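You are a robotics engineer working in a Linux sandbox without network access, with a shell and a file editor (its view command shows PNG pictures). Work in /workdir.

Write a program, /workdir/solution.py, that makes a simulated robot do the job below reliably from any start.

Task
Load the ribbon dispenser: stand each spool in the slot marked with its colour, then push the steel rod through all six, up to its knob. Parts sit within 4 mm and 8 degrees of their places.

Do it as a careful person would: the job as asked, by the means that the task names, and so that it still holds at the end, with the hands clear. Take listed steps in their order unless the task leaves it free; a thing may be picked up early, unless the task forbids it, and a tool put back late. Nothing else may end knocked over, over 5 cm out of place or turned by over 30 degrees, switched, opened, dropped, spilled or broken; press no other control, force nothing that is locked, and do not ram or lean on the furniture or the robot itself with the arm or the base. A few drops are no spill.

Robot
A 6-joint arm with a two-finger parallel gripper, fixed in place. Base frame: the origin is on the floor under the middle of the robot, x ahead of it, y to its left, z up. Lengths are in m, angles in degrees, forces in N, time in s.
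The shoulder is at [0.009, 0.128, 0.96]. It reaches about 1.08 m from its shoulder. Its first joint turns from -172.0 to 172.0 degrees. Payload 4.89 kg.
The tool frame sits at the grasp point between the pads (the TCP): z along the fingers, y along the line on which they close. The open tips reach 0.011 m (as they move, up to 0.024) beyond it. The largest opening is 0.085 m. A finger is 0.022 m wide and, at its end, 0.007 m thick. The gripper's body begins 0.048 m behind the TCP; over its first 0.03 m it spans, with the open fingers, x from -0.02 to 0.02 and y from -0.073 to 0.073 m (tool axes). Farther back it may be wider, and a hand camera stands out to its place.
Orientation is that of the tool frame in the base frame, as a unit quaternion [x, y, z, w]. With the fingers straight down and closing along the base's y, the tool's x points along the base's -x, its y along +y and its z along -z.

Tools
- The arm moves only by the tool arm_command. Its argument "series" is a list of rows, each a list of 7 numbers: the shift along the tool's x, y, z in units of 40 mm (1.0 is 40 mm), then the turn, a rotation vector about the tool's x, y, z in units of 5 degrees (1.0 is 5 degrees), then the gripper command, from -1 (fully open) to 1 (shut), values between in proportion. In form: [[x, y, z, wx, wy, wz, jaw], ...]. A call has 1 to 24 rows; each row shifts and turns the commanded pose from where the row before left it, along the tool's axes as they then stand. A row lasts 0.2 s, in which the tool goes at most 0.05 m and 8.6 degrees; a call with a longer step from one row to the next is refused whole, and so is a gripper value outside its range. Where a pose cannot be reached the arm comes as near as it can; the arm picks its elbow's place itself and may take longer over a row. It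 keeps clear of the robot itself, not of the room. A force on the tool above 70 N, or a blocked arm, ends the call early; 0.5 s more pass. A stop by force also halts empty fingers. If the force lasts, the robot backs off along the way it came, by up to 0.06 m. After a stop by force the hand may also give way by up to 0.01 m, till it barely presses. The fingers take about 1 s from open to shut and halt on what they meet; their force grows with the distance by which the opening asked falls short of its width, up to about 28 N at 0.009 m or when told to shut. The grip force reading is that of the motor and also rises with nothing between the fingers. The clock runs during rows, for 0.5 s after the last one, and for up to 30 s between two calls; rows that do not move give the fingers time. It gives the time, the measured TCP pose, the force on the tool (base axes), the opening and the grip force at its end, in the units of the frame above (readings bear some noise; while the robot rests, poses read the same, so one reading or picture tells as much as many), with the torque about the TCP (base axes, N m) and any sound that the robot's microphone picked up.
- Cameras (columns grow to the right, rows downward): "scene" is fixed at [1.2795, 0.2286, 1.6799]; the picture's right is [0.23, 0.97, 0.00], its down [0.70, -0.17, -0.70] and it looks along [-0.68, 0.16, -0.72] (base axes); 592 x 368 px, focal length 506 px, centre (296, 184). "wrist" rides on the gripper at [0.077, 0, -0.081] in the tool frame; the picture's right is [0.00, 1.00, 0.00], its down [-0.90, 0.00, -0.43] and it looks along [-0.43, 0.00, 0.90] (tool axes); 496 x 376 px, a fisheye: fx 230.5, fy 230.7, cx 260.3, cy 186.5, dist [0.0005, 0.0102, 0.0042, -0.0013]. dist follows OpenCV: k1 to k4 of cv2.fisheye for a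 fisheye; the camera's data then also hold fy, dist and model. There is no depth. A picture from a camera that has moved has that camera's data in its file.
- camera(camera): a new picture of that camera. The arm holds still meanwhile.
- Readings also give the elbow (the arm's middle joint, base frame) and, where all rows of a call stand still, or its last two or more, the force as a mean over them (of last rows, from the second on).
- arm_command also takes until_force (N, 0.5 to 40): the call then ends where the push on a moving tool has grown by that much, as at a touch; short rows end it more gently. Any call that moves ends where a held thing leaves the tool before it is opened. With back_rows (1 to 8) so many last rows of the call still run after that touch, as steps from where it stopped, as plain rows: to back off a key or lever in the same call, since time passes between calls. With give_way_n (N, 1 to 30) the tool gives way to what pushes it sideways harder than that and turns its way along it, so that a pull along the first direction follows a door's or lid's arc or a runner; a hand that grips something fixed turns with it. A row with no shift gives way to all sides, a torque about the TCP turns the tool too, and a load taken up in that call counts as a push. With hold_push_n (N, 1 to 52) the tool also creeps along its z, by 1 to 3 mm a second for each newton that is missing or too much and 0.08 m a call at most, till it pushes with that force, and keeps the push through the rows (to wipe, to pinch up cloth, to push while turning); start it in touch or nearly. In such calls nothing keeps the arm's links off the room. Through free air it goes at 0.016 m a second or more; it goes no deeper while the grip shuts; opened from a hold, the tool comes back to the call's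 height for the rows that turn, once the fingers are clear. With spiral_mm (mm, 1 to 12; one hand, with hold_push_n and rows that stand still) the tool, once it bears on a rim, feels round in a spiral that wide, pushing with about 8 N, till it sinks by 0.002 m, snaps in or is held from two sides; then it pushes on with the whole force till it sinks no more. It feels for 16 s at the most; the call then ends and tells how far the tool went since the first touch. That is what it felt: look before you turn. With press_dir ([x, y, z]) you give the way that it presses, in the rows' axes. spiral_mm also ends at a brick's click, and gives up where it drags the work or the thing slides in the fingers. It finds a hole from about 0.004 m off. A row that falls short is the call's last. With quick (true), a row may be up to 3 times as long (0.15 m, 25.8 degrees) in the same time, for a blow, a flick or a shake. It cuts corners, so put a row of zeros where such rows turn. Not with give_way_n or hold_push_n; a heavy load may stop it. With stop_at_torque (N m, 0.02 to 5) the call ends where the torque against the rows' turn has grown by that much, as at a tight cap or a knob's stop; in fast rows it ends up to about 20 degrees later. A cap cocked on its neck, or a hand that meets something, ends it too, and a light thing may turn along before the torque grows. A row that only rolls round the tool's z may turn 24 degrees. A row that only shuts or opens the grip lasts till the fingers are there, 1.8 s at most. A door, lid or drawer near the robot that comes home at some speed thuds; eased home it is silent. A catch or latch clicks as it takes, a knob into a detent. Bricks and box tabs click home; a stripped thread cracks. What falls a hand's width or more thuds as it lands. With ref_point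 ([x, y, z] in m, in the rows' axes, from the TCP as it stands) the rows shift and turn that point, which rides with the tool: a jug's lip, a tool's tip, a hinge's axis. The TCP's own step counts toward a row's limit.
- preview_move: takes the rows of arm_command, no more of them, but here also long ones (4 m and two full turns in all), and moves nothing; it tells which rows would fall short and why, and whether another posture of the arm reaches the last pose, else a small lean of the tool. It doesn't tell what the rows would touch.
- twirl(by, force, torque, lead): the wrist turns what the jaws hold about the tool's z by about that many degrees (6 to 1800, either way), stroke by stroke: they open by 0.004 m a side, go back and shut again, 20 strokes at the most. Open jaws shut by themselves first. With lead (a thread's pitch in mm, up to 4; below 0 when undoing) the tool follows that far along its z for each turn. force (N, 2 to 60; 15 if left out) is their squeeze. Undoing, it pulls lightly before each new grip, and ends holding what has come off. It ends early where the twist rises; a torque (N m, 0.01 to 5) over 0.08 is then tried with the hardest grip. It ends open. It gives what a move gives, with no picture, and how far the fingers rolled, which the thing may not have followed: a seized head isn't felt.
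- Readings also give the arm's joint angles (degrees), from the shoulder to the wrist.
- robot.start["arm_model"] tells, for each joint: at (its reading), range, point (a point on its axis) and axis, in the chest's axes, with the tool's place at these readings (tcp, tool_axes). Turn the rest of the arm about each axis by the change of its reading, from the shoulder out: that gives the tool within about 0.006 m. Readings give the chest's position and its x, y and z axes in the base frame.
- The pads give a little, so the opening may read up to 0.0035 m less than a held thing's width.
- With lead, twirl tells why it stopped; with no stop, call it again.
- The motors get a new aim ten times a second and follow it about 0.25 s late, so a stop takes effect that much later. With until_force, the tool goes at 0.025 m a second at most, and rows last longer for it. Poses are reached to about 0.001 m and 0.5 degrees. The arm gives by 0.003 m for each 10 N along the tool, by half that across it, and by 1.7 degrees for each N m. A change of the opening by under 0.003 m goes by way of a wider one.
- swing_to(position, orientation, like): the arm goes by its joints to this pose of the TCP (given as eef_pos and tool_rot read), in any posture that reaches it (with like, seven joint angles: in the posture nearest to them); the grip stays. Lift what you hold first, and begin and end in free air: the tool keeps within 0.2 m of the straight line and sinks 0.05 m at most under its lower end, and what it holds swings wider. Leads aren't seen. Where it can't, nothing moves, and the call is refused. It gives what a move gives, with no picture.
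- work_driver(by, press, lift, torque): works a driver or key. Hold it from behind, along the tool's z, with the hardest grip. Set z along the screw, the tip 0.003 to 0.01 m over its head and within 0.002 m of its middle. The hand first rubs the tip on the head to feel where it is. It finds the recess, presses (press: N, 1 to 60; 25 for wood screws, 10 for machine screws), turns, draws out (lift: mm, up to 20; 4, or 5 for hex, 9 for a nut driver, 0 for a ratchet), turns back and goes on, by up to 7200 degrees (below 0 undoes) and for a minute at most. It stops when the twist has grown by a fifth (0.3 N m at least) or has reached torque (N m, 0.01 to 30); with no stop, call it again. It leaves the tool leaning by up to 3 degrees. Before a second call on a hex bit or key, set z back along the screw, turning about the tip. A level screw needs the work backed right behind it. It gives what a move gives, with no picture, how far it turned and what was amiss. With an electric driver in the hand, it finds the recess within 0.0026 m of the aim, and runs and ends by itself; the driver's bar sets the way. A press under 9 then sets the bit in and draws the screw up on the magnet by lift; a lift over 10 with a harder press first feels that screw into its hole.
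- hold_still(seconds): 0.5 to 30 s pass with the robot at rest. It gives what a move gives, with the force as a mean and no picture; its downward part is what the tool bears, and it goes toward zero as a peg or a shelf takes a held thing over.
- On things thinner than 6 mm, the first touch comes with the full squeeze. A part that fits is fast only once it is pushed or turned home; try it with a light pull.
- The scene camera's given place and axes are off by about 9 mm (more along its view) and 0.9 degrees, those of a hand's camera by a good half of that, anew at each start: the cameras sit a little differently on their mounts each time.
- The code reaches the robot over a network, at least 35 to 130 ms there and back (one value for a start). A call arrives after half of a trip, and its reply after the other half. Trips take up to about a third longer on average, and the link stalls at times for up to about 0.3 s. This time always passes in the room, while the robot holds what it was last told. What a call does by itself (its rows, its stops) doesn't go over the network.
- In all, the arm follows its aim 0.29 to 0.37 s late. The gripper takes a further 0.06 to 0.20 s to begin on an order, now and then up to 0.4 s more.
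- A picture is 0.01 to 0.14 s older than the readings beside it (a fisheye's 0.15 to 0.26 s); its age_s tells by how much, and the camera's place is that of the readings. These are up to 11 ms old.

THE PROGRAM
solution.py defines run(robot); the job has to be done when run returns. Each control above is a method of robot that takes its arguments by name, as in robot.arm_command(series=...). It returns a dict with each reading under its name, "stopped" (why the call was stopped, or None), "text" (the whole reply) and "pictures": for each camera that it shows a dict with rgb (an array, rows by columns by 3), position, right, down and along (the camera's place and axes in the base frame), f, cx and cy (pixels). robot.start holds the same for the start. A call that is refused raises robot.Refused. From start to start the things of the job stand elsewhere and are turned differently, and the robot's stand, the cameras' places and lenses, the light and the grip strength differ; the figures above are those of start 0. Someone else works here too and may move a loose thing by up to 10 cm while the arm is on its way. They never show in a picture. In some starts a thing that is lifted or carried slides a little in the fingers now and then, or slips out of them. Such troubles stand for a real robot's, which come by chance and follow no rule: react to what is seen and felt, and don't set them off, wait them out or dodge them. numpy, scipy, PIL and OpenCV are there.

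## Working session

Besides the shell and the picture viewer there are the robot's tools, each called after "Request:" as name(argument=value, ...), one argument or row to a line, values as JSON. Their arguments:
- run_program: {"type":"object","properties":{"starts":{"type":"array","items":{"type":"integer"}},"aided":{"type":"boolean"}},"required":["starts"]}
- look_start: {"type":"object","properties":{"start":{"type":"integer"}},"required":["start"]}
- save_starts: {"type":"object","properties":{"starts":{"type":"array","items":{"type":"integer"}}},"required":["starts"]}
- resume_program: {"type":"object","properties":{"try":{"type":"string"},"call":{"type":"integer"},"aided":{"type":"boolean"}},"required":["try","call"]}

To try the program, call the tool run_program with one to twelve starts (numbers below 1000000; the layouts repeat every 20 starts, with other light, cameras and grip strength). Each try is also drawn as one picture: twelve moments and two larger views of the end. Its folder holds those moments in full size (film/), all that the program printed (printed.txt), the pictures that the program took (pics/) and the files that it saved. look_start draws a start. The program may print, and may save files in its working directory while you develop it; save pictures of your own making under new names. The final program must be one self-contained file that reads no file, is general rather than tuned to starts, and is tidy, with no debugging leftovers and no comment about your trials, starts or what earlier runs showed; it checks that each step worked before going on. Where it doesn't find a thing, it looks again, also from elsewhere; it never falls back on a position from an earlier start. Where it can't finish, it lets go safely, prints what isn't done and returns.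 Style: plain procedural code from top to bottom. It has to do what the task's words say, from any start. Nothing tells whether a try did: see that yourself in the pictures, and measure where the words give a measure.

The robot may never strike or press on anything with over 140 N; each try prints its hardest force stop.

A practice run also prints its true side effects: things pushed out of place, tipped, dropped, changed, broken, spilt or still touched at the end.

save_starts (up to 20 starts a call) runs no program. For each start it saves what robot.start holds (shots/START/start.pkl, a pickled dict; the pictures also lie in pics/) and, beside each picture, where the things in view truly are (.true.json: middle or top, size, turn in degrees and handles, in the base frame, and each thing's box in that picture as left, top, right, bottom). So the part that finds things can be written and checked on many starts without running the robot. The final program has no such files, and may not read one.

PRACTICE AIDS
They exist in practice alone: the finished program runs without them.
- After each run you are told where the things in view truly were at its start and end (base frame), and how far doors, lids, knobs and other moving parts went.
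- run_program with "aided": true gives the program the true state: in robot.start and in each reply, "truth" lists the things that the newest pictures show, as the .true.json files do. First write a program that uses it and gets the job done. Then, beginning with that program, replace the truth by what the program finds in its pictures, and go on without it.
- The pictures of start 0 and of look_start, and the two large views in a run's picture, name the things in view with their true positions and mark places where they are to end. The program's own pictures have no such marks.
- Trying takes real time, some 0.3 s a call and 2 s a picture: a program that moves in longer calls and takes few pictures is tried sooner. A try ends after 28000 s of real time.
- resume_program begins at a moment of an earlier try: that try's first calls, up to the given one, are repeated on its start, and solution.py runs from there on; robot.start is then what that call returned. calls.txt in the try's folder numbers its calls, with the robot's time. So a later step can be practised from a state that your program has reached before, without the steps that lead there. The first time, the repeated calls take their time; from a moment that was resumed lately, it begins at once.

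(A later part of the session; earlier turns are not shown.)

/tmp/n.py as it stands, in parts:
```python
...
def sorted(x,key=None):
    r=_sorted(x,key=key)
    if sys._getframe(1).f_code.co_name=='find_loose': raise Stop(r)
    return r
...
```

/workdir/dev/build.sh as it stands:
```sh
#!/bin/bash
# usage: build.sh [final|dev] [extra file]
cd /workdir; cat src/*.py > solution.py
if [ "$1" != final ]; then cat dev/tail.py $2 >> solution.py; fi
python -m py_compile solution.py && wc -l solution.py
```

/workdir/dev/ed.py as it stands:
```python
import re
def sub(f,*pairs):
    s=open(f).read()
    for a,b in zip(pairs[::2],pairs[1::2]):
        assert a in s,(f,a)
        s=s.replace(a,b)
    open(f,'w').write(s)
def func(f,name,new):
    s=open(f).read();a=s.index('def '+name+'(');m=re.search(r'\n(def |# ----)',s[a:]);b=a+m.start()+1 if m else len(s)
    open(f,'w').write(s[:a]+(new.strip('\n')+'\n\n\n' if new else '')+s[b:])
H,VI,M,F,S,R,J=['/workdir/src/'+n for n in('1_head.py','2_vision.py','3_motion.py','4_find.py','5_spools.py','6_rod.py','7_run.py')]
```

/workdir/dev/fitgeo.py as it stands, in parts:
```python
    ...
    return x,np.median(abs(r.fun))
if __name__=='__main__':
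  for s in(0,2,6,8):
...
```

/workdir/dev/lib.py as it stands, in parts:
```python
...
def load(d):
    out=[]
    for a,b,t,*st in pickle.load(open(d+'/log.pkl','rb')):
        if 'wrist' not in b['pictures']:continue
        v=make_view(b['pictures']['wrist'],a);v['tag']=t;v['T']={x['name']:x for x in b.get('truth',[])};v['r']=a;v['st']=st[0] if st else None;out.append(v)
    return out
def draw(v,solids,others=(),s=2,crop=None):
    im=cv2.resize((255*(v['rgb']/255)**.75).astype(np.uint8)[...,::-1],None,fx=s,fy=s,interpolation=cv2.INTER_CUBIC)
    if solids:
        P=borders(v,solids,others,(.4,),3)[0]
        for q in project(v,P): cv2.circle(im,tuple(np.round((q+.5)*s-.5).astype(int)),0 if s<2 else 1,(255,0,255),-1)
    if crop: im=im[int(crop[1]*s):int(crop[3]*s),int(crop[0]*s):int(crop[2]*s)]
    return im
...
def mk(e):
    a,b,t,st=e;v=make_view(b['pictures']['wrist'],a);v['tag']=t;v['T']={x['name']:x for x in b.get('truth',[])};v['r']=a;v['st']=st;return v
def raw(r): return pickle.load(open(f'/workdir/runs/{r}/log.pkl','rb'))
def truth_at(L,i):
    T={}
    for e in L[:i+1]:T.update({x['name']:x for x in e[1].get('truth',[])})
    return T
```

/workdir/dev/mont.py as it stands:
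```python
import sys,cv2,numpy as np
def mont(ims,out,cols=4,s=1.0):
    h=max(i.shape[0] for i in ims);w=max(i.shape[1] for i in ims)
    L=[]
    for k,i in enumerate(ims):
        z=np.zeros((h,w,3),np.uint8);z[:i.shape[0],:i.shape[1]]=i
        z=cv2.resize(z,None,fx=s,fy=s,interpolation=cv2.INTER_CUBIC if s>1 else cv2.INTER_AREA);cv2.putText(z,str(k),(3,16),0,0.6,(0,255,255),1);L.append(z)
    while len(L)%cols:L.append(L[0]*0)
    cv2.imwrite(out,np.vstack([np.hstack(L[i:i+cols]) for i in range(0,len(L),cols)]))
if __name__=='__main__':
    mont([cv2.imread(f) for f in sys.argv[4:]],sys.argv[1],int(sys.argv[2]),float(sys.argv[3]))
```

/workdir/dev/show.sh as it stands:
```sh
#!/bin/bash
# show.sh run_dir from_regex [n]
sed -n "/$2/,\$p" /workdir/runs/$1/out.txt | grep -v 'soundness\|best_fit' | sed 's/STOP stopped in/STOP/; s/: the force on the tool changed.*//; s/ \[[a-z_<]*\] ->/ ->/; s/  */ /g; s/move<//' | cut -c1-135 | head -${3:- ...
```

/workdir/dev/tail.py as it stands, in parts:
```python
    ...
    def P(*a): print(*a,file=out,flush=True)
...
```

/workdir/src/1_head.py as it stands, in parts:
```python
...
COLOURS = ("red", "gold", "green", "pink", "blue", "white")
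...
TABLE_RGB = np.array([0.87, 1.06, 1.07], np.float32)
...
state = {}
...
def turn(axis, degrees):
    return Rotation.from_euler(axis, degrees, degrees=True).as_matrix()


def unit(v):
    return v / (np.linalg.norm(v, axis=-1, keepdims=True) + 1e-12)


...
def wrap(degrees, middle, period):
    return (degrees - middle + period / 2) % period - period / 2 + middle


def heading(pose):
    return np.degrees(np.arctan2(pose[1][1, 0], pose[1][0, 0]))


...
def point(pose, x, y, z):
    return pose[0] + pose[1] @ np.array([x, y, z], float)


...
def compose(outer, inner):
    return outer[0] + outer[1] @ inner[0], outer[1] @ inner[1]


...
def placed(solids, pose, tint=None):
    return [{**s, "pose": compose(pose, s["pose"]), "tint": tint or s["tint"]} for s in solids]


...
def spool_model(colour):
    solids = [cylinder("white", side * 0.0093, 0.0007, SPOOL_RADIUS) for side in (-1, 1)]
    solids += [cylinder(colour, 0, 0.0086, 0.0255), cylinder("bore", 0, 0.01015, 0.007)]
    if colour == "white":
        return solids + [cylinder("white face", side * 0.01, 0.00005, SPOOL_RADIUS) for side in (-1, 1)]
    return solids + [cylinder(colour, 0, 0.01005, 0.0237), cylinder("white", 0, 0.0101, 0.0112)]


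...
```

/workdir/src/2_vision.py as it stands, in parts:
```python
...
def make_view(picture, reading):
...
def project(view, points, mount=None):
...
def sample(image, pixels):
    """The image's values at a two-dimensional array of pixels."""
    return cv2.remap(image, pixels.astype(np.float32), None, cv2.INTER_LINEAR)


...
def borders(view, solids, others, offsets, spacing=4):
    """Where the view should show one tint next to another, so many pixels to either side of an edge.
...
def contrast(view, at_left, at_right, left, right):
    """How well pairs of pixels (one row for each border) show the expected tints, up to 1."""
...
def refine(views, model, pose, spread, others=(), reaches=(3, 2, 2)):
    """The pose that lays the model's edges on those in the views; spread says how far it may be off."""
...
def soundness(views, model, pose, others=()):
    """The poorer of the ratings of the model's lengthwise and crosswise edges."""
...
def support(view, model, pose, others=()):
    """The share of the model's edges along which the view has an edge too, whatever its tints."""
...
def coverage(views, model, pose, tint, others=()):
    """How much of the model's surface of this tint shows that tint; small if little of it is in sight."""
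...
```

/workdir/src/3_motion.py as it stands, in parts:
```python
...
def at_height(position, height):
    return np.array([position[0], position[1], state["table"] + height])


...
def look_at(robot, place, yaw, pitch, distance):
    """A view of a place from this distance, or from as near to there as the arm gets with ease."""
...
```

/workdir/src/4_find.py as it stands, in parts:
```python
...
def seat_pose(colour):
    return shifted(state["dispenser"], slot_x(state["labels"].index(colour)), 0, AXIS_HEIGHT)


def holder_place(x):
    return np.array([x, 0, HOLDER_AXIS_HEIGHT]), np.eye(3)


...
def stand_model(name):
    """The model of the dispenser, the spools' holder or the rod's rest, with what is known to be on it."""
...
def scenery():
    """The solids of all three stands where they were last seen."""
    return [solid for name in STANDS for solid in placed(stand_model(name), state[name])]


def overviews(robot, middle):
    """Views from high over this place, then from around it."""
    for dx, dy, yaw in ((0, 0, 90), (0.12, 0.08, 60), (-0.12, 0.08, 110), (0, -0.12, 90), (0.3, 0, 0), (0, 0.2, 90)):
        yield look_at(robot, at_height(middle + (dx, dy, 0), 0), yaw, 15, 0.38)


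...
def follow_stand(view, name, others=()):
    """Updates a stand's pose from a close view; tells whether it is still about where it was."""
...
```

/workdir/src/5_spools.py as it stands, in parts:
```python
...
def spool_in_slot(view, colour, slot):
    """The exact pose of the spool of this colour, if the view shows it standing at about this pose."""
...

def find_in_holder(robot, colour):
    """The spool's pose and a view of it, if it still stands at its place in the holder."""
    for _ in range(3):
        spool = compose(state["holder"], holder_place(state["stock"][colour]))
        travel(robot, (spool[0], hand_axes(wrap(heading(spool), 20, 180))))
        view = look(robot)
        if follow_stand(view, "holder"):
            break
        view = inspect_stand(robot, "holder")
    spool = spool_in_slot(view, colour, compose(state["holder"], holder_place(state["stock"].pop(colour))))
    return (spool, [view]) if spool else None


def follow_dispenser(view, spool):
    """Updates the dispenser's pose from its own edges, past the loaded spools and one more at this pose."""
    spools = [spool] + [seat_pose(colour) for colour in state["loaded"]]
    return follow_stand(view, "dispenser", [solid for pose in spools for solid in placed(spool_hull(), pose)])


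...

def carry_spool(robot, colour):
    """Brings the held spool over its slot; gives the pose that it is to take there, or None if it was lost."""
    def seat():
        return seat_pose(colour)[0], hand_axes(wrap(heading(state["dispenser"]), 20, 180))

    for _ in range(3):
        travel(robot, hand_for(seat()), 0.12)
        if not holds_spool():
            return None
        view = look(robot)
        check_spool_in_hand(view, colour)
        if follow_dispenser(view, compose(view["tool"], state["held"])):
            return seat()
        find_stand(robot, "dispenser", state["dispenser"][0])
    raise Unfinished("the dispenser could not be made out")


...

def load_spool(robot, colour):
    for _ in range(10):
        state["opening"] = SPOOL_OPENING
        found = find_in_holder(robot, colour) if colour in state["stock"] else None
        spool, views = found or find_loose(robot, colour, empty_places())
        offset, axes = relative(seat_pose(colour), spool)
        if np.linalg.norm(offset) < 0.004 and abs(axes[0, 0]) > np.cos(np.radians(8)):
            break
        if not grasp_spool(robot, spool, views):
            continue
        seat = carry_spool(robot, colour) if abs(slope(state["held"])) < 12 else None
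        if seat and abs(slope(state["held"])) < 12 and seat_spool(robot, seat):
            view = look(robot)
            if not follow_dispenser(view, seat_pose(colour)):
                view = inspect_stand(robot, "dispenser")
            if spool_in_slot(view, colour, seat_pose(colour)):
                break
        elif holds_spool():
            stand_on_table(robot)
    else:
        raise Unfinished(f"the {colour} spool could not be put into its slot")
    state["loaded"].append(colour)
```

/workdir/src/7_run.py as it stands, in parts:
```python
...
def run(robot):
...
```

View /tmp/m.png

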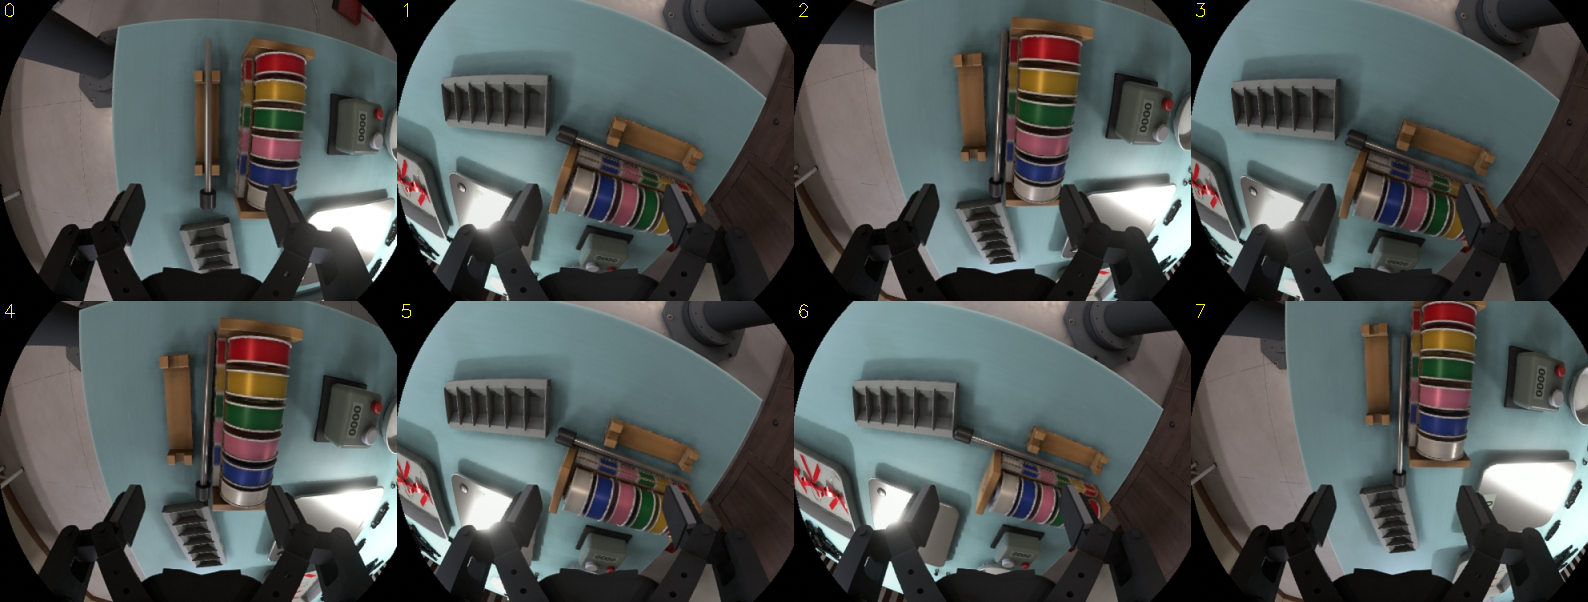

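```bash
cd /workdir && for r in 013_start7 014_start7 021_start107 017_start27 018_start27; do echo == $r; dev/show.sh $r 'find_in_rest()' 11 | grep -v TRUE; done
```

```text
== 013_start7
 find_in_rest() -> (<[377.1 529.2 725.6] 1.1 0.0>, ({}, {})) 0.8s 
 knob_gap() -> None 0.0s 
 knob_gap() -> None 0.0s 
 choose_hand() -> (<[377.2 524.4 738.7] -178.9 0.0>, <[377.1 529.2 725.6] 1.1 0.0>) 0.0s 
t236.3 travel<lower n9 [376.6 524.6 820.1] err[-0.6 0.2 -0.5] F[-0.14, -0.2, 0.28] gap29.8 
t241.2 lower<grasp_rod n21 [377. 522.8 738.5] err[-0.2 -1.6 -0.2] F[0.21, 0.22, 0.0] gap29.8 
t242.6 set_opening<close_on<grasp_rod n1 [377. 522.9 738.7] err F[0.28, 0.21, 0.17] gap19.5 
 close_on() -> None 0.0s <[-0.3 0. 14.5] 179.9 -0.0>
 grasp_rod() -> True 0.0s 
t244.9 rise<enter_rod n12 [376.7 522.9 811.3] err[-0.5 -1.4 -9.3] F[-1.0, -0.2, -0.7] gap0.0 STOP row 9: the held thing left the tool; 
 enter_rod() -> False 0.0s 
== 014_start7
 find_in_rest() -> (<[377.2 529.2 725.5] 1.4 0.0>, ({}, {})) 0.7s 
 knob_gap() -> None 0.0s 
 knob_gap() -> None 0.0s 
 choose_hand() -> (<[377.3 524.4 738.6] -178.6 0.0>, <[377.2 529.2 725.5] 1.4 0.0>) 0.0s 
t235.8 travel<lower n9 [376.7 524.2 820.6] err[-0.6 -0.2 0.1] F[0.06, -0.04, 0.07] gap29.6 
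t240.8 lower<grip n21 [377.1 523.2 739.4] err[-0.2 -1.2 0.8] F[0.06, -0.01, -0.03] gap29.6 
t242.2 set_opening<grip<grasp_rod n1 [377.1 523.2 739.5] err F[0.21, 0.3, 0.32] gap19.4 
 grip() -> True 0.0s <[-0.3 0. 15.2] -179.9 -0.2>
 grasp_rod() -> True 0.0s 
t245.3 rise<enter_rod n12 [376.9 523.2 821.2] err[-0.4 -1.1 0.7] F[-0.07, -0.13, -0.91] gap19.4 
t247.9 travel<look_at n9 [452.9 593.9 820.7] err[ 0.1 -1.2 0.2] F[0.0, -0.4, -0.7] gap19.4 
== 021_start107
 find_in_rest() -> (<[376.8 528.8 725.5] 1.1 0.0>, ({}, {})) 0.7s 
 knob_gap() -> None 0.0s 
 knob_gap() -> None 0.0s 
 choose_hand() -> (<[376.9 524. 738.7] -178.9 0.0>, <[376.8 528.8 725.5] 1.1 0.0>) 0.0s 
t258.0 travel<lower n9 [377.9 523.8 821.7] err[ 1. -0.2 1.2] F[0.12, 0.06, -0.05] gap29.8 
t263.0 lower<grip n21 [379.1 523.5 738.2] err[ 2.2 -0.5 -0.5] F[-0.04, -0.05, -0.42] gap29.8 
t264.4 set_opening<grip<grasp_rod n1 [379.1 523.5 738.3] err F[-0.2, 0.12, 0.03] gap19.5 
 grip() -> True 0.0s <[ 2.2 0. 13.9] 179.7 -0.1>
 grasp_rod() -> True 0.0s 
t267.6 rise<enter_rod n12 [378. 523.4 818.7] err[ 0.9 -0.5 -1.8] F[0.26, -0.04, -0.65] gap19.5 
t270.1 travel<look_at n9 [453.9 593.1 819. ] err[ 0.7 -1.5 -1.5] F[-0.11, 0.04, -0.72] gap19.5 
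== 017_start27
== 018_start27
```

```bash
cd /workdir && cat > /tmp/a.py <<'E'
exec(open('/workdir/dev/lib.py').read())
L=raw('021_start109');ims=[]
for i in (10,11):
    v=mk(L[i]);state.update(v['st']);m=stand_model('holder')
    T=truth_at(L,i)['spool holder'];p=(np.array([*T['centre'][:2],.705]),turn('z',T['yaw']))
    p=refine([v],m,p,(.003,.003,0,0,0,2));print(p[0],heading(p),soundness([v],m,p),support(v,m,p))
    pts,step,l,r=borders(v,placed(m,p),(),(1.5,3))
    val=contrast(v,*(project(v,pts+s*step)[:,None] for s in(1,-1)),l,r)[:,0];cw=np.abs(unit(step)@p[1][:,0])>.4
    key=np.array([str(int(c))+' '+'|'.join(sorted((a,b))) for c,a,b in zip(cw,l,r)])
    for k in sorted(set(key)):print('  ',k,(key==k).sum(),round(val[key==k].mean(),2))
    cr=(150,70,380,290)
    ims.append(draw(v,placed(m,p),crop=cr))
    for n in('table','grey','white'):ims.append(cv2.resize(cv2.cvtColor((v['maps'][n][cr[1]:cr[3],cr[0]:cr[2]]*255).astype(np.uint8),8),None,fx=2,fy=2))
    raw_=L[i][1]['pictures']['wrist']['rgb'];print(raw_[150,130],v['rgb'][150,130],raw_[172,252],v['rgb'][172,252])
mont(ims,'/tmp/m.png',4,.8)
E
OMP_NUM_THREADS=1 python /tmp/a.py
```

```text
[0.63 0.6  0.7 ] -4.632996202759821 0.2218999307821889 0.8043391
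   0 bore|white 4 0.36
   0 grey|label 126 0.37
   0 grey|table 152 0.12
   0 grey|white 145 0.07
   0 label|table 32 0.67
   0 label|white 28 0.25
   0 table|white 6 0.66
   1 bore|label 19 0.25
   1 bore|white 6 0.25
   1 grey|label 253 0.37
   1 grey|table 8 0.12
   1 grey|white 248 0.17
   1 label|table 111 0.83
   1 label|white 503 0.48
   1 table|white 32 0.52
[119 162 172] [116.35 163.25 170.08] [176 184 179] [172.44 185.86 177.61]
[0.63 0.6  0.7 ] -4.7066551504878875 0.3030063948709141 0.76351
   0 grey|label 86 0.27
   0 grey|table 116 0.19
   0 grey|white 40 0.05
   0 label|table 68 0.6
   0 label|white 4 -0.04
   0 table|white 38 0.53
   1 bore|label 21 0.45
   1 bore|white 2 0.3
   1 grey|label 452 0.47
   1 grey|table 21 0.24
   1 grey|white 73 0.2
   1 label|table 130 0.78
   1 label|white 168 0.39
   1 table|white 16 0.53
[128 178 191] [127.95 181.24 188.15] [67 76 77] [66.88 77.69 76.94]
```

View /tmp/m.png

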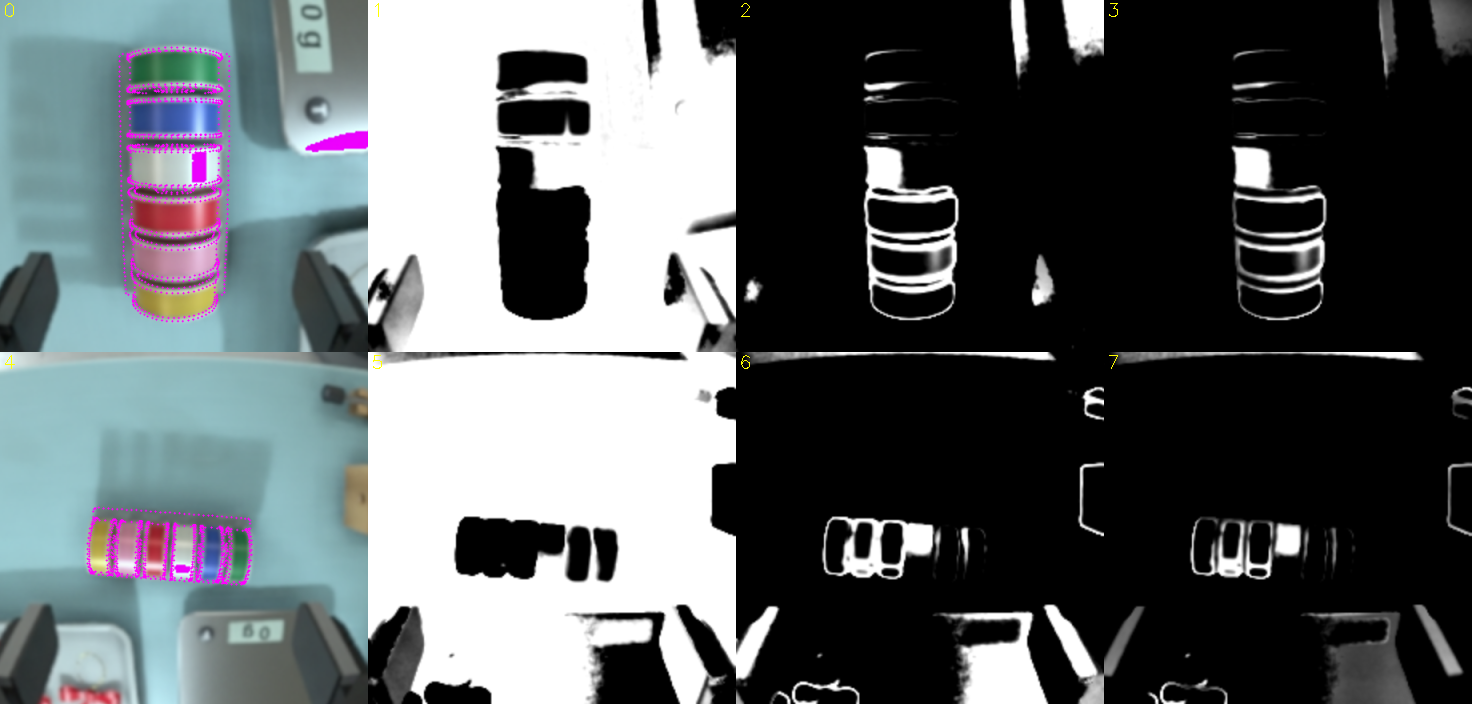

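Request:
save_starts(
  starts=[200,201,202,203,204,205,206,207,208,209,210,211,212,213,214,215,216,217,218,219],
)

```text
shots/200: start.pkl, pics/000_scene.true.json, pics/000_wrist.true.json
shots/201: start.pkl, pics/000_scene.true.json, pics/000_wrist.true.json
shots/202: start.pkl, pics/000_scene.true.json, pics/000_wrist.true.json
shots/203: start.pkl, pics/000_scene.true.json, pics/000_wrist.true.json
shots/204: start.pkl, pics/000_scene.true.json, pics/000_wrist.true.json
shots/205: start.pkl, pics/000_scene.true.json, pics/000_wrist.true.json
shots/206: start.pkl, pics/000_scene.true.json, pics/000_wrist.true.json
shots/207: start.pkl, pics/000_scene.true.json, pics/000_wrist.true.json
shots/208: start.pkl, pics/000_scene.true.json, pics/000_wrist.true.json
shots/209: start.pkl, pics/000_scene.true.json, pics/000_wrist.true.json
shots/210: start.pkl, pics/000_scene.true.json, pics/000_wrist.true.json
shots/211: start.pkl, pics/000_scene.true.json, pics/000_wrist.true.json
shots/212: start.pkl, pics/000_scene.true.json, pics/000_wrist.true.json
shots/213: start.pkl, pics/000_scene.true.json, pics/000_wrist.true.json
shots/214: start.pkl, pics/000_scene.true.json, pics/000_wrist.true.json
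shots/215: start.pkl, pics/000_scene.true.json, pics/000_wrist.true.json
shots/216: start.pkl, pics/000_scene.true.json, pics/000_wrist.true.json
shots/217: start.pkl, pics/000_scene.true.json, pics/000_wrist.true.json
shots/218: start.pkl, pics/000_scene.true.json, pics/000_wrist.true.json
shots/219: start.pkl, pics/000_scene.true.json, pics/000_wrist.true.json
```

```bash
cd /workdir && nproc; free -g | head -2; cat > /tmp/a.py <<'E'
exec(open('/workdir/dev/lib.py').read())
import os
seen=set();out={}
for d in sorted(os.listdir('/workdir/runs'),reverse=True):
    s=d.split('start')[1]
    if s in seen or not os.path.exists(f'/workdir/runs/{d}/log.pkl') or d<'013':continue
    L=raw(d);i=[k for k,e in enumerate(L) if 'inspect_stand' in e[2]]
    if not i or L[0][3].get('labels'):continue
    seen.add(s);i=i[0];v=mk(L[i]);state.update(v['st']);T=truth_at(L,i);im=cv2.blur(L[i][1]['pictures']['wrist']['rgb'].astype(np.float32),(3,3))
    h=(np.array([*T['spool holder']['centre'][:2],.705]),turn('z',T['spool holder']['yaw']))
    tb=np.median(sample(im,project(v,np.array([point(h,x,y,0) for x in np.linspace(-.08,.05,8) for y in(-.055,.055)]))[None])[0],0)
    row=[tb]
    for c in COLOURS:
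        p=(np.array(T[c+' spool']['centre']),h[1]);row.append(np.median(sample(im,project(v,np.array([point(p,0,y,np.sqrt(.0255**2-y*y)) for y in np.linspace(-.018,.018,9)]))[None])[0],0))
    hs=cv2.cvtColor(np.array(row,np.float32)[None]/255,cv2.COLOR_RGB2HSV)[0]
    print(d[4:].ljust(9),int(tb.mean()),tb/tb.mean(),'W',row[6]/row[6].mean(),'T/W',(tb/row[6])/(tb/row[6]).mean(),' '.join(f'{a:3.0f}/{b:.2f}' for a,b,_ in hs[1:6]))
E
OMP_NUM_THREADS=1 python /tmp/a.py
```

```text
2
               total        used        free      shared  buff/cache   available
Mem:               3           0           3           0           0           3
start109  112 [0.77 1.08 1.14] W [0.99 1.02 0.99] T/W [0.78 1.07 1.16] 357/0.78  51/0.67 145/0.66 329/0.35 224/0.70
start107  101 [0.86 1.07 1.08] W [1.05 1.   0.95] T/W [0.81 1.06 1.13] 357/0.81  42/0.70 135/0.63 344/0.43 228/0.68
start51   143 [0.89 1.07 1.04] W [1.09 1.01 0.9 ] T/W [0.81 1.05 1.14] 357/0.83  40/0.73 130/0.59 354/0.44 226/0.58
start48   113 [0.84 1.09 1.08] W [1.05 1.01 0.94] T/W [0.79 1.07 1.14] 357/0.82  43/0.71 139/0.66 344/0.42 226/0.65
start44   109 [0.86 1.07 1.07] W [1.08 1.   0.92] T/W [0.8  1.05 1.15] 358/0.84  40/0.75 135/0.61 349/0.47 231/0.61
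start40   149 [0.83 1.06 1.11] W [1.01 1.   0.99] T/W [0.82 1.06 1.12] 357/0.78  44/0.66 141/0.64 336/0.39 227/0.70
start33   113 [0.91 1.05 1.04] W [1.12 0.99 0.89] T/W [0.8  1.05 1.15] 359/0.83  37/0.75 133/0.59 349/0.48 231/0.64
start27   107 [0.86 1.08 1.06] W [1.07 1.01 0.92] T/W [0.79 1.06 1.14] 358/0.81  42/0.73 135/0.62 346/0.43 229/0.67
start36   126 [0.87 1.05 1.08] W [1.06 1.   0.94] T/W [0.81 1.04 1.15] 355/0.85  41/0.71 138/0.66 345/0.44 233/0.64
start29   94 [0.86 1.06 1.08] W [1.09 0.97 0.93] T/W [0.77 1.08 1.15] 358/0.82  41/0.73 133/0.58 342/0.44 229/0.64
start23   135 [0.88 1.06 1.07] W [1.07 0.98 0.94] T/W [0.81 1.06 1.13] 357/0.81  42/0.72 132/0.58 344/0.45 231/0.64
start38   75 [0.86 1.06 1.08] W [1.06 1.01 0.93] T/W [0.81 1.04 1.15] 357/0.81  41/0.73 135/0.60 342/0.45 225/0.65
start35   102 [0.86 1.07 1.07] W [1.07 1.   0.93] T/W [0.8  1.06 1.14] 358/0.81  41/0.74 133/0.62 346/0.45 229/0.66
start32   99 [0.87 1.06 1.07] W [1.12 0.99 0.89] T/W [0.77 1.06 1.18] 358/0.84  39/0.73 136/0.64 346/0.47 228/0.70
start21   101 [0.83 1.07 1.1 ] W [1.04 1.   0.97] T/W [0.8  1.07 1.14] 355/0.82  42/0.70 138/0.65 341/0.44 227/0.71
start9    61 [0.85 1.08 1.07] W [1.06 1.   0.94] T/W [0.8  1.07 1.13] 357/0.84  44/0.73 139/0.68 342/0.42 226/0.69
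start19   112 [0.87 1.09 1.04] W [1.07 1.01 0.92] T/W [0.81 1.06 1.12] 357/0.82  42/0.72 133/0.66 348/0.44 227/0.68
start18   89 [0.84 1.07 1.09] W [1.03 1.03 0.94] T/W [0.81 1.03 1.16] 356/0.81  44/0.71 139/0.64 341/0.41 226/0.65
start17   104 [0.83 1.06 1.1 ] W [1.02 1.02 0.96] T/W [0.81 1.04 1.15] 355/0.83  44/0.69 138/0.64 343/0.43 228/0.65
start16   136 [0.85 1.06 1.1 ] W [1.09 0.98 0.93] T/W [0.77 1.07 1.17] 353/0.84  42/0.71 139/0.63 341/0.43 233/0.64
start14   115 [0.87 1.08 1.06] W [1.07 1.03 0.9 ] T/W [0.8  1.04 1.16] 356/0.83  42/0.73 135/0.63 351/0.45 229/0.64
start13   128 [0.84 1.06 1.1 ] W [1.05 1.   0.95] T/W [0.79 1.06 1.15] 358/0.81  42/0.71 139/0.63 340/0.42 229/0.69
start12   98 [0.87 1.08 1.06] W [1.07 1.01 0.92] T/W [0.8  1.06 1.14] 359/0.83  42/0.74 135/0.65 346/0.44 227/0.66
start8    112 [0.83 1.07 1.1 ] W [1.03 1.02 0.94] T/W [0.8  1.04 1.16] 358/0.80  44/0.71 136/0.61 343/0.43 228/0.69
start7    126 [0.84 1.06 1.1 ] W [1.05 0.99 0.96] T/W [0.8  1.06 1.14] 357/0.81  42/0.69 138/0.63 342/0.43 228/0.69
start5    95 [0.86 1.07 1.07] W [1.08 1.01 0.91] T/W [0.79 1.05 1.16] 358/0.83  42/0.75 134/0.62 348/0.45 229/0.66
start3    97 [0.84 1.06 1.09] W [1.07 1.01 0.92] T/W [0.78 1.05 1.18] 357/0.83  42/0.72 137/0.68 344/0.45 229/0.70
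start2    106 [0.86 1.07 1.07] W [1.04 1.   0.96] T/W [0.82 1.06 1.11] 357/0.80  43/0.67 137/0.65 342/0.42 228/0.69
start0    109 [0.87 1.08 1.05] W [1.09 1.   0.91] T/W [0.79 1.07 1.14] 357/0.82  41/0.73 134/0.64 347/0.43 228/0.67
start6    112 [0.84 1.06 1.1 ] W [1.04 1.   0.96] T/W [0.81 1.05 1.14] 357/0.81  42/0.69 139/0.63 341/0.43 228/0.68
start4    101 [0.87 1.09 1.05] W [1.1 1.  0.9] T/W [0.77 1.07 1.15] 359/0.82  41/0.73 133/0.62 348/0.45 226/0.64
start11   153 [0.83 1.06 1.11] W [1.04 0.99 0.97] T/W [0.79 1.07 1.14] 359/0.78  44/0.70 141/0.64 339/0.41 231/0.67
start10   84 [0.89 1.08 1.04] W [1.06 1.03 0.91] T/W [0.83 1.03 1.13] 357/0.83  42/0.73 132/0.61 349/0.46 226/0.64
```

```bash
cd /workdir && python - <<'E'
exec(open('dev/ed.py').read())
func(VI,'balanced','''
def balanced(rgb):
    """The picture without its colour cast, as told by the table top: the least red of the large surfaces."""
    lit = rgb[(rgb.mean(-1) > 35) & (rgb.max(-1) < 250)]
    shares = lit / lit.mean(1, keepdims=True)
    shares = shares[np.linalg.norm(shares - TABLE_RGB, axis=1) < 0.24]
    if len(shares) < 5000:
        return rgb
    return rgb * TABLE_RGB / np.median(shares[shares[:, 0] < np.percentile(shares[:, 0], 10) + 0.07], axis=0)
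''')
E
ls shots | wc -l; df -h /workdir | tail -1; du -sh runs
```

```text
40
/dev/vda        252G  3.9G   78G   5% /
2.4G	runs
```

Request:
save_starts(
  starts=[220,221,222,223,224,225,226,227,228,229,230,231,232,233,234,235,236,237,238,239],
)

```text
shots/220: start.pkl, pics/000_scene.true.json, pics/000_wrist.true.json
shots/221: start.pkl, pics/000_scene.true.json, pics/000_wrist.true.json
shots/222: start.pkl, pics/000_scene.true.json, pics/000_wrist.true.json
shots/223: start.pkl, pics/000_scene.true.json, pics/000_wrist.true.json
shots/224: start.pkl, pics/000_scene.true.json, pics/000_wrist.true.json
shots/225: start.pkl, pics/000_scene.true.json, pics/000_wrist.true.json
shots/226: start.pkl, pics/000_scene.true.json, pics/000_wrist.true.json
shots/227: start.pkl, pics/000_scene.true.json, pics/000_wrist.true.json
shots/228: start.pkl, pics/000_scene.true.json, pics/000_wrist.true.json
shots/229: start.pkl, pics/000_scene.true.json, pics/000_wrist.true.json
shots/230: start.pkl, pics/000_scene.true.json, pics/000_wrist.true.json
shots/231: start.pkl, pics/000_scene.true.json, pics/000_wrist.true.json
shots/232: start.pkl, pics/000_scene.true.json, pics/000_wrist.true.json
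shots/233: start.pkl, pics/000_scene.true.json, pics/000_wrist.true.json
shots/234: start.pkl, pics/000_scene.true.json, pics/000_wrist.true.json
shots/235: start.pkl, pics/000_scene.true.json, pics/000_wrist.true.json
shots/236: start.pkl, pics/000_scene.true.json, pics/000_wrist.true.json
shots/237: start.pkl, pics/000_scene.true.json, pics/000_wrist.true.json
shots/238: start.pkl, pics/000_scene.true.json, pics/000_wrist.true.json
shots/239: start.pkl, pics/000_scene.true.json, pics/000_wrist.true.json
```

Request:
save_starts(
  starts=[240,241,242,243,244,245,246,247,248,249,250,251,252,253,254,255,256,257,258,259],
)

```text
shots/240: start.pkl, pics/000_scene.true.json, pics/000_wrist.true.json
shots/241: start.pkl, pics/000_scene.true.json, pics/000_wrist.true.json
shots/242: start.pkl, pics/000_scene.true.json, pics/000_wrist.true.json
shots/243: start.pkl, pics/000_scene.true.json, pics/000_wrist.true.json
shots/244: start.pkl, pics/000_scene.true.json, pics/000_wrist.true.json
shots/245: start.pkl, pics/000_scene.true.json, pics/000_wrist.true.json
shots/246: start.pkl, pics/000_scene.true.json, pics/000_wrist.true.json
shots/247: start.pkl, pics/000_scene.true.json, pics/000_wrist.true.json
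shots/248: start.pkl, pics/000_scene.true.json, pics/000_wrist.true.json
shots/249: start.pkl, pics/000_scene.true.json, pics/000_wrist.true.json
shots/250: start.pkl, pics/000_scene.true.json, pics/000_wrist.true.json
shots/251: start.pkl, pics/000_scene.true.json, pics/000_wrist.true.json
shots/252: start.pkl, pics/000_scene.true.json, pics/000_wrist.true.json
shots/253: start.pkl, pics/000_scene.true.json, pics/000_wrist.true.json
shots/254: start.pkl, pics/000_scene.true.json, pics/000_wrist.true.json
shots/255: start.pkl, pics/000_scene.true.json, pics/000_wrist.true.json
shots/256: start.pkl, pics/000_scene.true.json, pics/000_wrist.true.json
shots/257: start.pkl, pics/000_scene.true.json, pics/000_wrist.true.json
shots/258: start.pkl, pics/000_scene.true.json, pics/000_wrist.true.json
shots/259: start.pkl, pics/000_scene.true.json, pics/000_wrist.true.json
```

Request:
save_starts(
  starts=[260,261,262,263,264,265,266,267,268,269,270,271,272,273,274,275,276,277,278,279],
)

```text
shots/260: start.pkl, pics/000_scene.true.json, pics/000_wrist.true.json
shots/261: start.pkl, pics/000_scene.true.json, pics/000_wrist.true.json
shots/262: start.pkl, pics/000_scene.true.json, pics/000_wrist.true.json
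shots/263: start.pkl, pics/000_scene.true.json, pics/000_wrist.true.json
shots/264: start.pkl, pics/000_scene.true.json, pics/000_wrist.true.json
shots/265: start.pkl, pics/000_scene.true.json, pics/000_wrist.true.json
shots/266: start.pkl, pics/000_scene.true.json, pics/000_wrist.true.json
shots/267: start.pkl, pics/000_scene.true.json, pics/000_wrist.true.json
shots/268: start.pkl, pics/000_scene.true.json, pics/000_wrist.true.json
shots/269: start.pkl, pics/000_scene.true.json, pics/000_wrist.true.json
shots/270: start.pkl, pics/000_scene.true.json, pics/000_wrist.true.json
shots/271: start.pkl, pics/000_scene.true.json, pics/000_wrist.true.json
shots/272: start.pkl, pics/000_scene.true.json, pics/000_wrist.true.json
shots/273: start.pkl, pics/000_scene.true.json, pics/000_wrist.true.json
shots/274: start.pkl, pics/000_scene.true.json, pics/000_wrist.true.json
shots/275: start.pkl, pics/000_scene.true.json, pics/000_wrist.true.json
shots/276: start.pkl, pics/000_scene.true.json, pics/000_wrist.true.json
shots/277: start.pkl, pics/000_scene.true.json, pics/000_wrist.true.json
shots/278: start.pkl, pics/000_scene.true.json, pics/000_wrist.true.json
shots/279: start.pkl, pics/000_scene.true.json, pics/000_wrist.true.json
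```

Request:
save_starts(
  starts=[280,281,282,283,284,285,286,287,288,289,290,291,292,293,294,295,296,297,298,299],
)

```text
shots/280: start.pkl, pics/000_scene.true.json, pics/000_wrist.true.json
shots/281: start.pkl, pics/000_scene.true.json, pics/000_wrist.true.json
shots/282: start.pkl, pics/000_scene.true.json, pics/000_wrist.true.json
shots/283: start.pkl, pics/000_scene.true.json, pics/000_wrist.true.json
shots/284: start.pkl, pics/000_scene.true.json, pics/000_wrist.true.json
shots/285: start.pkl, pics/000_scene.true.json, pics/000_wrist.true.json
shots/286: start.pkl, pics/000_scene.true.json, pics/000_wrist.true.json
shots/287: start.pkl, pics/000_scene.true.json, pics/000_wrist.true.json
shots/288: start.pkl, pics/000_scene.true.json, pics/000_wrist.true.json
shots/289: start.pkl, pics/000_scene.true.json, pics/000_wrist.true.json
shots/290: start.pkl, pics/000_scene.true.json, pics/000_wrist.true.json
shots/291: start.pkl, pics/000_scene.true.json, pics/000_wrist.true.json
shots/292: start.pkl, pics/000_scene.true.json, pics/000_wrist.true.json
shots/293: start.pkl, pics/000_scene.true.json, pics/000_wrist.true.json
shots/294: start.pkl, pics/000_scene.true.json, pics/000_wrist.true.json
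shots/295: start.pkl, pics/000_scene.true.json, pics/000_wrist.true.json
shots/296: start.pkl, pics/000_scene.true.json, pics/000_wrist.true.json
shots/297: start.pkl, pics/000_scene.true.json, pics/000_wrist.true.json
shots/298: start.pkl, pics/000_scene.true.json, pics/000_wrist.true.json
shots/299: start.pkl, pics/000_scene.true.json, pics/000_wrist.true.json
```

Request:
save_starts(
  starts=[300,301,302,303,304,305,306,307,308,309,310,311,312,313,314,315,316,317,318,319],
)

```text
shots/300: start.pkl, pics/000_scene.true.json, pics/000_wrist.true.json
shots/301: start.pkl, pics/000_scene.true.json, pics/000_wrist.true.json
shots/302: start.pkl, pics/000_scene.true.json, pics/000_wrist.true.json
shots/303: start.pkl, pics/000_scene.true.json, pics/000_wrist.true.json
shots/304: start.pkl, pics/000_scene.true.json, pics/000_wrist.true.json
shots/305: start.pkl, pics/000_scene.true.json, pics/000_wrist.true.json
shots/306: start.pkl, pics/000_scene.true.json, pics/000_wrist.true.json
shots/307: start.pkl, pics/000_scene.true.json, pics/000_wrist.true.json
shots/308: start.pkl, pics/000_scene.true.json, pics/000_wrist.true.json
shots/309: start.pkl, pics/000_scene.true.json, pics/000_wrist.true.json
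shots/310: start.pkl, pics/000_scene.true.json, pics/000_wrist.true.json
shots/311: start.pkl, pics/000_scene.true.json, pics/000_wrist.true.json
shots/312: start.pkl, pics/000_scene.true.json, pics/000_wrist.true.json
shots/313: start.pkl, pics/000_scene.true.json, pics/000_wrist.true.json
shots/314: start.pkl, pics/000_scene.true.json, pics/000_wrist.true.json
shots/315: start.pkl, pics/000_scene.true.json, pics/000_wrist.true.json
shots/316: start.pkl, pics/000_scene.true.json, pics/000_wrist.true.json
shots/317: start.pkl, pics/000_scene.true.json, pics/000_wrist.true.json
shots/318: start.pkl, pics/000_scene.true.json, pics/000_wrist.true.json
shots/319: start.pkl, pics/000_scene.true.json, pics/000_wrist.true.json
```

```bash
cd /workdir && cat > /tmp/a.py <<'E'
exec(open('/workdir/dev/lib.py').read())
R=[]
for s in range(200,320):
    st=pickle.load(open(f'/workdir/shots/{s}/start.pkl','rb'));p=st['pictures']['wrist'];im=p['rgb'].astype(np.float32)
    b=cv2.GaussianBlur(im,(0,0),.7);g=balanced(b).sum((0,1))/b.sum((0,1));t=TABLE_RGB/g
    v=make_view(p,st);m=cv2.erode(v['maps']['table'],np.ones((7,7)))>.9
    gr=im.mean(-1);mid=(cv2.blur(gr,(9,9))>60)&(cv2.blur(gr,(9,9))<200)
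    noise=np.median(np.abs(im-cv2.blur(im,(3,3))).mean(-1)[mid])
    gm=lambda x:np.hypot(cv2.Sobel(x,-1,1,0,ksize=1),cv2.Sobel(x,-1,0,1,ksize=1))[200:340,110:400]
    sharp=np.percentile(gm(gr),99.5)/np.percentile(gm(cv2.GaussianBlur(gr,(0,0),2)),99)
    R.append([s,*t,m.mean(),np.median(gr[m]) if m.any() else np.nan,noise,sharp,gr[40:250,80:420].mean(),(gr>250).mean(),p['f'],p['cx'],p['cy']])
R=np.array(R);np.save('/tmp/R.npy',R)
for k,n in enumerate('r g b share tablebright noise sharp mean clip f cx cy'.split(),1):
    ok=R[~np.isnan(R[:,k])];o=ok[np.argsort(ok[:,k])]
    print(n,f'med {np.median(o[:,k]):.3f} | low',' '.join(f'{int(a)}:{b:.2f}' for a,b in o[:5][:,[0,k]]),'| high',' '.join(f'{int(a)}:{b:.2f}' for a,b in o[-5:][:,[0,k]]))
E
OMP_NUM_THREADS=1 python /tmp/a.py
```

```text
r med 0.886 | low 211:0.80 257:0.83 317:0.83 209:0.83 288:0.83 | high 218:0.95 268:0.96 231:0.97 306:0.97 266:1.00
g med 1.063 | low 266:0.96 251:1.00 306:1.02 241:1.03 211:1.03 | high 247:1.08 312:1.08 294:1.09 279:1.09 226:1.10
b med 1.054 | low 231:0.96 268:0.98 263:0.99 252:0.99 218:1.00 | high 215:1.11 273:1.11 277:1.11 288:1.11 211:1.19
share med 0.107 | low 300:0.04 212:0.04 202:0.04 316:0.05 240:0.05 | high 308:0.23 248:0.24 306:0.28 251:0.28 266:0.62
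tablebright med 134.500 | low 213:87.67 226:99.67 284:100.00 311:103.33 252:109.33 | high 238:170.67 222:173.33 229:174.00 225:199.33 283:199.33
noise med 0.630 | low 209:0.56 268:0.56 252:0.56 220:0.56 266:0.56 | high 204:0.78 222:0.78 248:0.81 261:0.81 295:0.81
sharp med 2.523 | low 281:1.91 302:1.95 229:1.95 275:1.95 303:1.96 | high 305:3.14 296:3.19 204:3.20 201:3.22 298:3.28
mean med 130.114 | low 213:88.93 237:101.56 307:103.15 226:103.16 284:105.54 | high 203:159.71 222:166.09 225:166.35 302:167.65 229:168.50
clip med 0.017 | low 202:0.00 215:0.00 213:0.00 209:0.00 227:0.00 | high 242:0.07 229:0.08 236:0.08 248:0.08 278:0.09
f med 230.500 | low 200:230.50 201:230.50 202:230.50 203:230.50 204:230.50 | high 315:230.50 316:230.50 317:230.50 318:230.50 319:230.50
cx med 260.300 | low 200:260.30 201:260.30 202:260.30 203:260.30 204:260.30 | high 315:260.30 316:260.30 317:260.30 318:260.30 319:260.30
cy med 186.500 | low 200:186.50 201:186.50 202:186.50 203:186.50 204:186.50 | high 315:186.50 316:186.50 317:186.50 318:186.50 319:186.50
```

```bash
cd /workdir && python - <<'E'
exec(open('dev/ed.py').read())
sub(VI,"shares = shares[np.linalg.norm(shares - TABLE_RGB, axis=1) < 0.24]","shares = shares[(np.linalg.norm(shares - TABLE_RGB, axis=1) < 0.24) & (shares[:, 0] < 0.97)]")
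E
cat > dev/margins.py <<'E'
# margins.py run... : re-evaluates the acceptance tests on logged pictures
exec(open('/workdir/dev/lib.py').read())
import os,collections,multiprocessing as mp
def one(d):
    L=raw(d);out=[];S=[]
    s0=soundness
    def spy(*a,**k): S.append(s0(*a,**k));return S[-1]
    globals()['soundness']=spy
    for i,e in enumerate(L):
        tag=e[2]
        if 'overviews' in tag and i>1:break
        if not any(k in tag for k in('inspect_stand','find_in_holder','carry_spool','look<load_spool')):continue
        v=mk(e);state.clear();state.update(v['st']);T=truth_at(L,i)
        if 'inspect' in tag: name='holder' if 'stock' not in state else 'rest' if 'find_in_rest' in L[min(i+1,len(L)-1)][2] else 'dispenser' if len(state['loaded'])==6 else None
        else: name='holder' if 'holder' in tag else 'dispenser'
        if name is None:break
        todo=[c for c in sorted(state['labels'],key=lambda l:l!='white') if c not in state['loaded']];c=todo[0] if todo else None
        k=tag.split('<')[2 if 'inspect' in tag else 1]
        if k=='carry_spool':follow_dispenser(v,compose(v['tool'],state['held']))
        elif k=='load_spool':follow_dispenser(v,seat_pose(c))
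        else:follow_stand(v,name)
        out.append((name+' '+k,S[-1],d[4:].replace('start',''),i))
        tests=[(c,compose(state['holder'],holder_place(state['stock'].pop(c))))] if k=='find_in_holder' else [(c,seat_pose(c))] if k=='load_spool' else [(c,seat_pose(c)) for c in COLOURS] if (name,k)==('dispenser','inspect_stand') else []
        for c,p in tests:
            q=spool_in_slot(v,c,p) or p;o=[s for s in scenery() if np.linalg.norm(s['pose'][0]-p[0])>.005]
            w=' W' if c=='white' else ''
            out+=[('support '+k+w,support(v,spool_model(c),q,o),d[9:],c),('cover '+k+w,coverage([v],spool_model(c),q,c,o),d[9:],c)]
    globals()['soundness']=s0
    return out
if __name__=='__main__':
    with mp.Pool(2,maxtasksperchild=1) as P:R=sum(P.map(one,[os.path.basename(a) for a in sys.argv[1:]],1),[])
    D=collections.defaultdict(list)
    for k,*r in R:D[k].append(r)
    for k in sorted(D):
        r=sorted(D[k],key=lambda x:x[0]);print(k.ljust(26),len(r),f'med {r[len(r)//2][0]:.2f} |',' '.join(f'{a:.2f}({b},{c})' for a,b,c in r[:4]))
E
time OMP_NUM_THREADS=1 python dev/margins.py runs/014* runs/016* runs/021*
```

```text
cover find_in_holder       65 med 0.73 | 0.42(7,gold) 0.43(3,gold) 0.43(19,gold) 0.43(107,gold)
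cover find_in_holder W     13 med 0.53 | 0.46(18,white) 0.47(3,white) 0.49(8,white) 0.50(14,white)
cover inspect_stand        65 med 0.87 | 0.65(8,red) 0.68(19,red) 0.74(3,red) 0.76(16,red)
cover inspect_stand W      13 med 0.69 | 0.57(12,white) 0.62(107,white) 0.62(2,white) 0.62(7,white)
cover load_spool           65 med 0.56 | 0.37(3,green) 0.38(8,green) 0.40(17,green) 0.41(12,green)
cover load_spool W         13 med 0.45 | 0.34(12,white) 0.41(2,white) 0.42(3,white) 0.42(14,white)
dispenser carry_spool      78 med 0.74 | 0.61(7,18) 0.63(8,16) 0.64(5,25) 0.65(7,15)
dispenser inspect_stand    13 med 0.63 | 0.57(8,27) 0.58(17,27) 0.60(7,26) 0.60(14,27)
dispenser load_spool       78 med 0.73 | 0.54(2,23) 0.57(7,19) 0.57(19,22) 0.61(2,11)
holder find_in_holder      78 med 0.60 | 0.49(7,8) 0.49(8,9) 0.50(17,9) 0.52(3,8)
holder inspect_stand       14 med 0.53 | 0.46(7,7) 0.48(8,8) 0.50(109,8) 0.51(17,8)
rest inspect_stand         13 med 0.72 | 0.66(7,27) 0.69(8,28) 0.69(17,28) 0.70(12,28)
support find_in_holder     65 med 0.82 | 0.70(7,pink) 0.72(8,pink) 0.73(19,pink) 0.74(7,gold)
support find_in_holder W   13 med 0.82 | 0.78(19,white) 0.78(17,white) 0.81(5,white) 0.81(7,white)
support inspect_stand      65 med 0.80 | 0.66(107,pink) 0.69(18,pink) 0.70(17,gold) 0.70(7,green)
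support inspect_stand W    13 med 0.85 | 0.79(19,white) 0.79(3,white) 0.81(17,white) 0.83(2,white)
support load_spool         65 med 0.80 | 0.72(17,pink) 0.72(8,pink) 0.73(8,red) 0.73(17,gold)
support load_spool W       13 med 0.80 | 0.73(8,white) 0.74(7,white) 0.75(12,white) 0.78(14,white)
real	2m21.763s
user	3m59.484s
sys	0m2.111s
```

```bash
cd /workdir && python - <<'E'
exec(open('dev/ed.py').read())
sub(F,'''    for _ in range(3):
        pose = state[name]
        view = look_at(robot, at_height(pose[0], 0.03), wrap(heading(pose), 20, 180) + swing, 15, 0.21)
''','''    for yaw in (swing, swing, 45, 90 - swing):
        pose = state[name]
        view = look_at(robot, at_height(pose[0], 0.03), wrap(heading(pose), 20, 180) + yaw, 15, 0.21)
''')
E
dev/build.sh dev
```

```text
1285 solution.py
```

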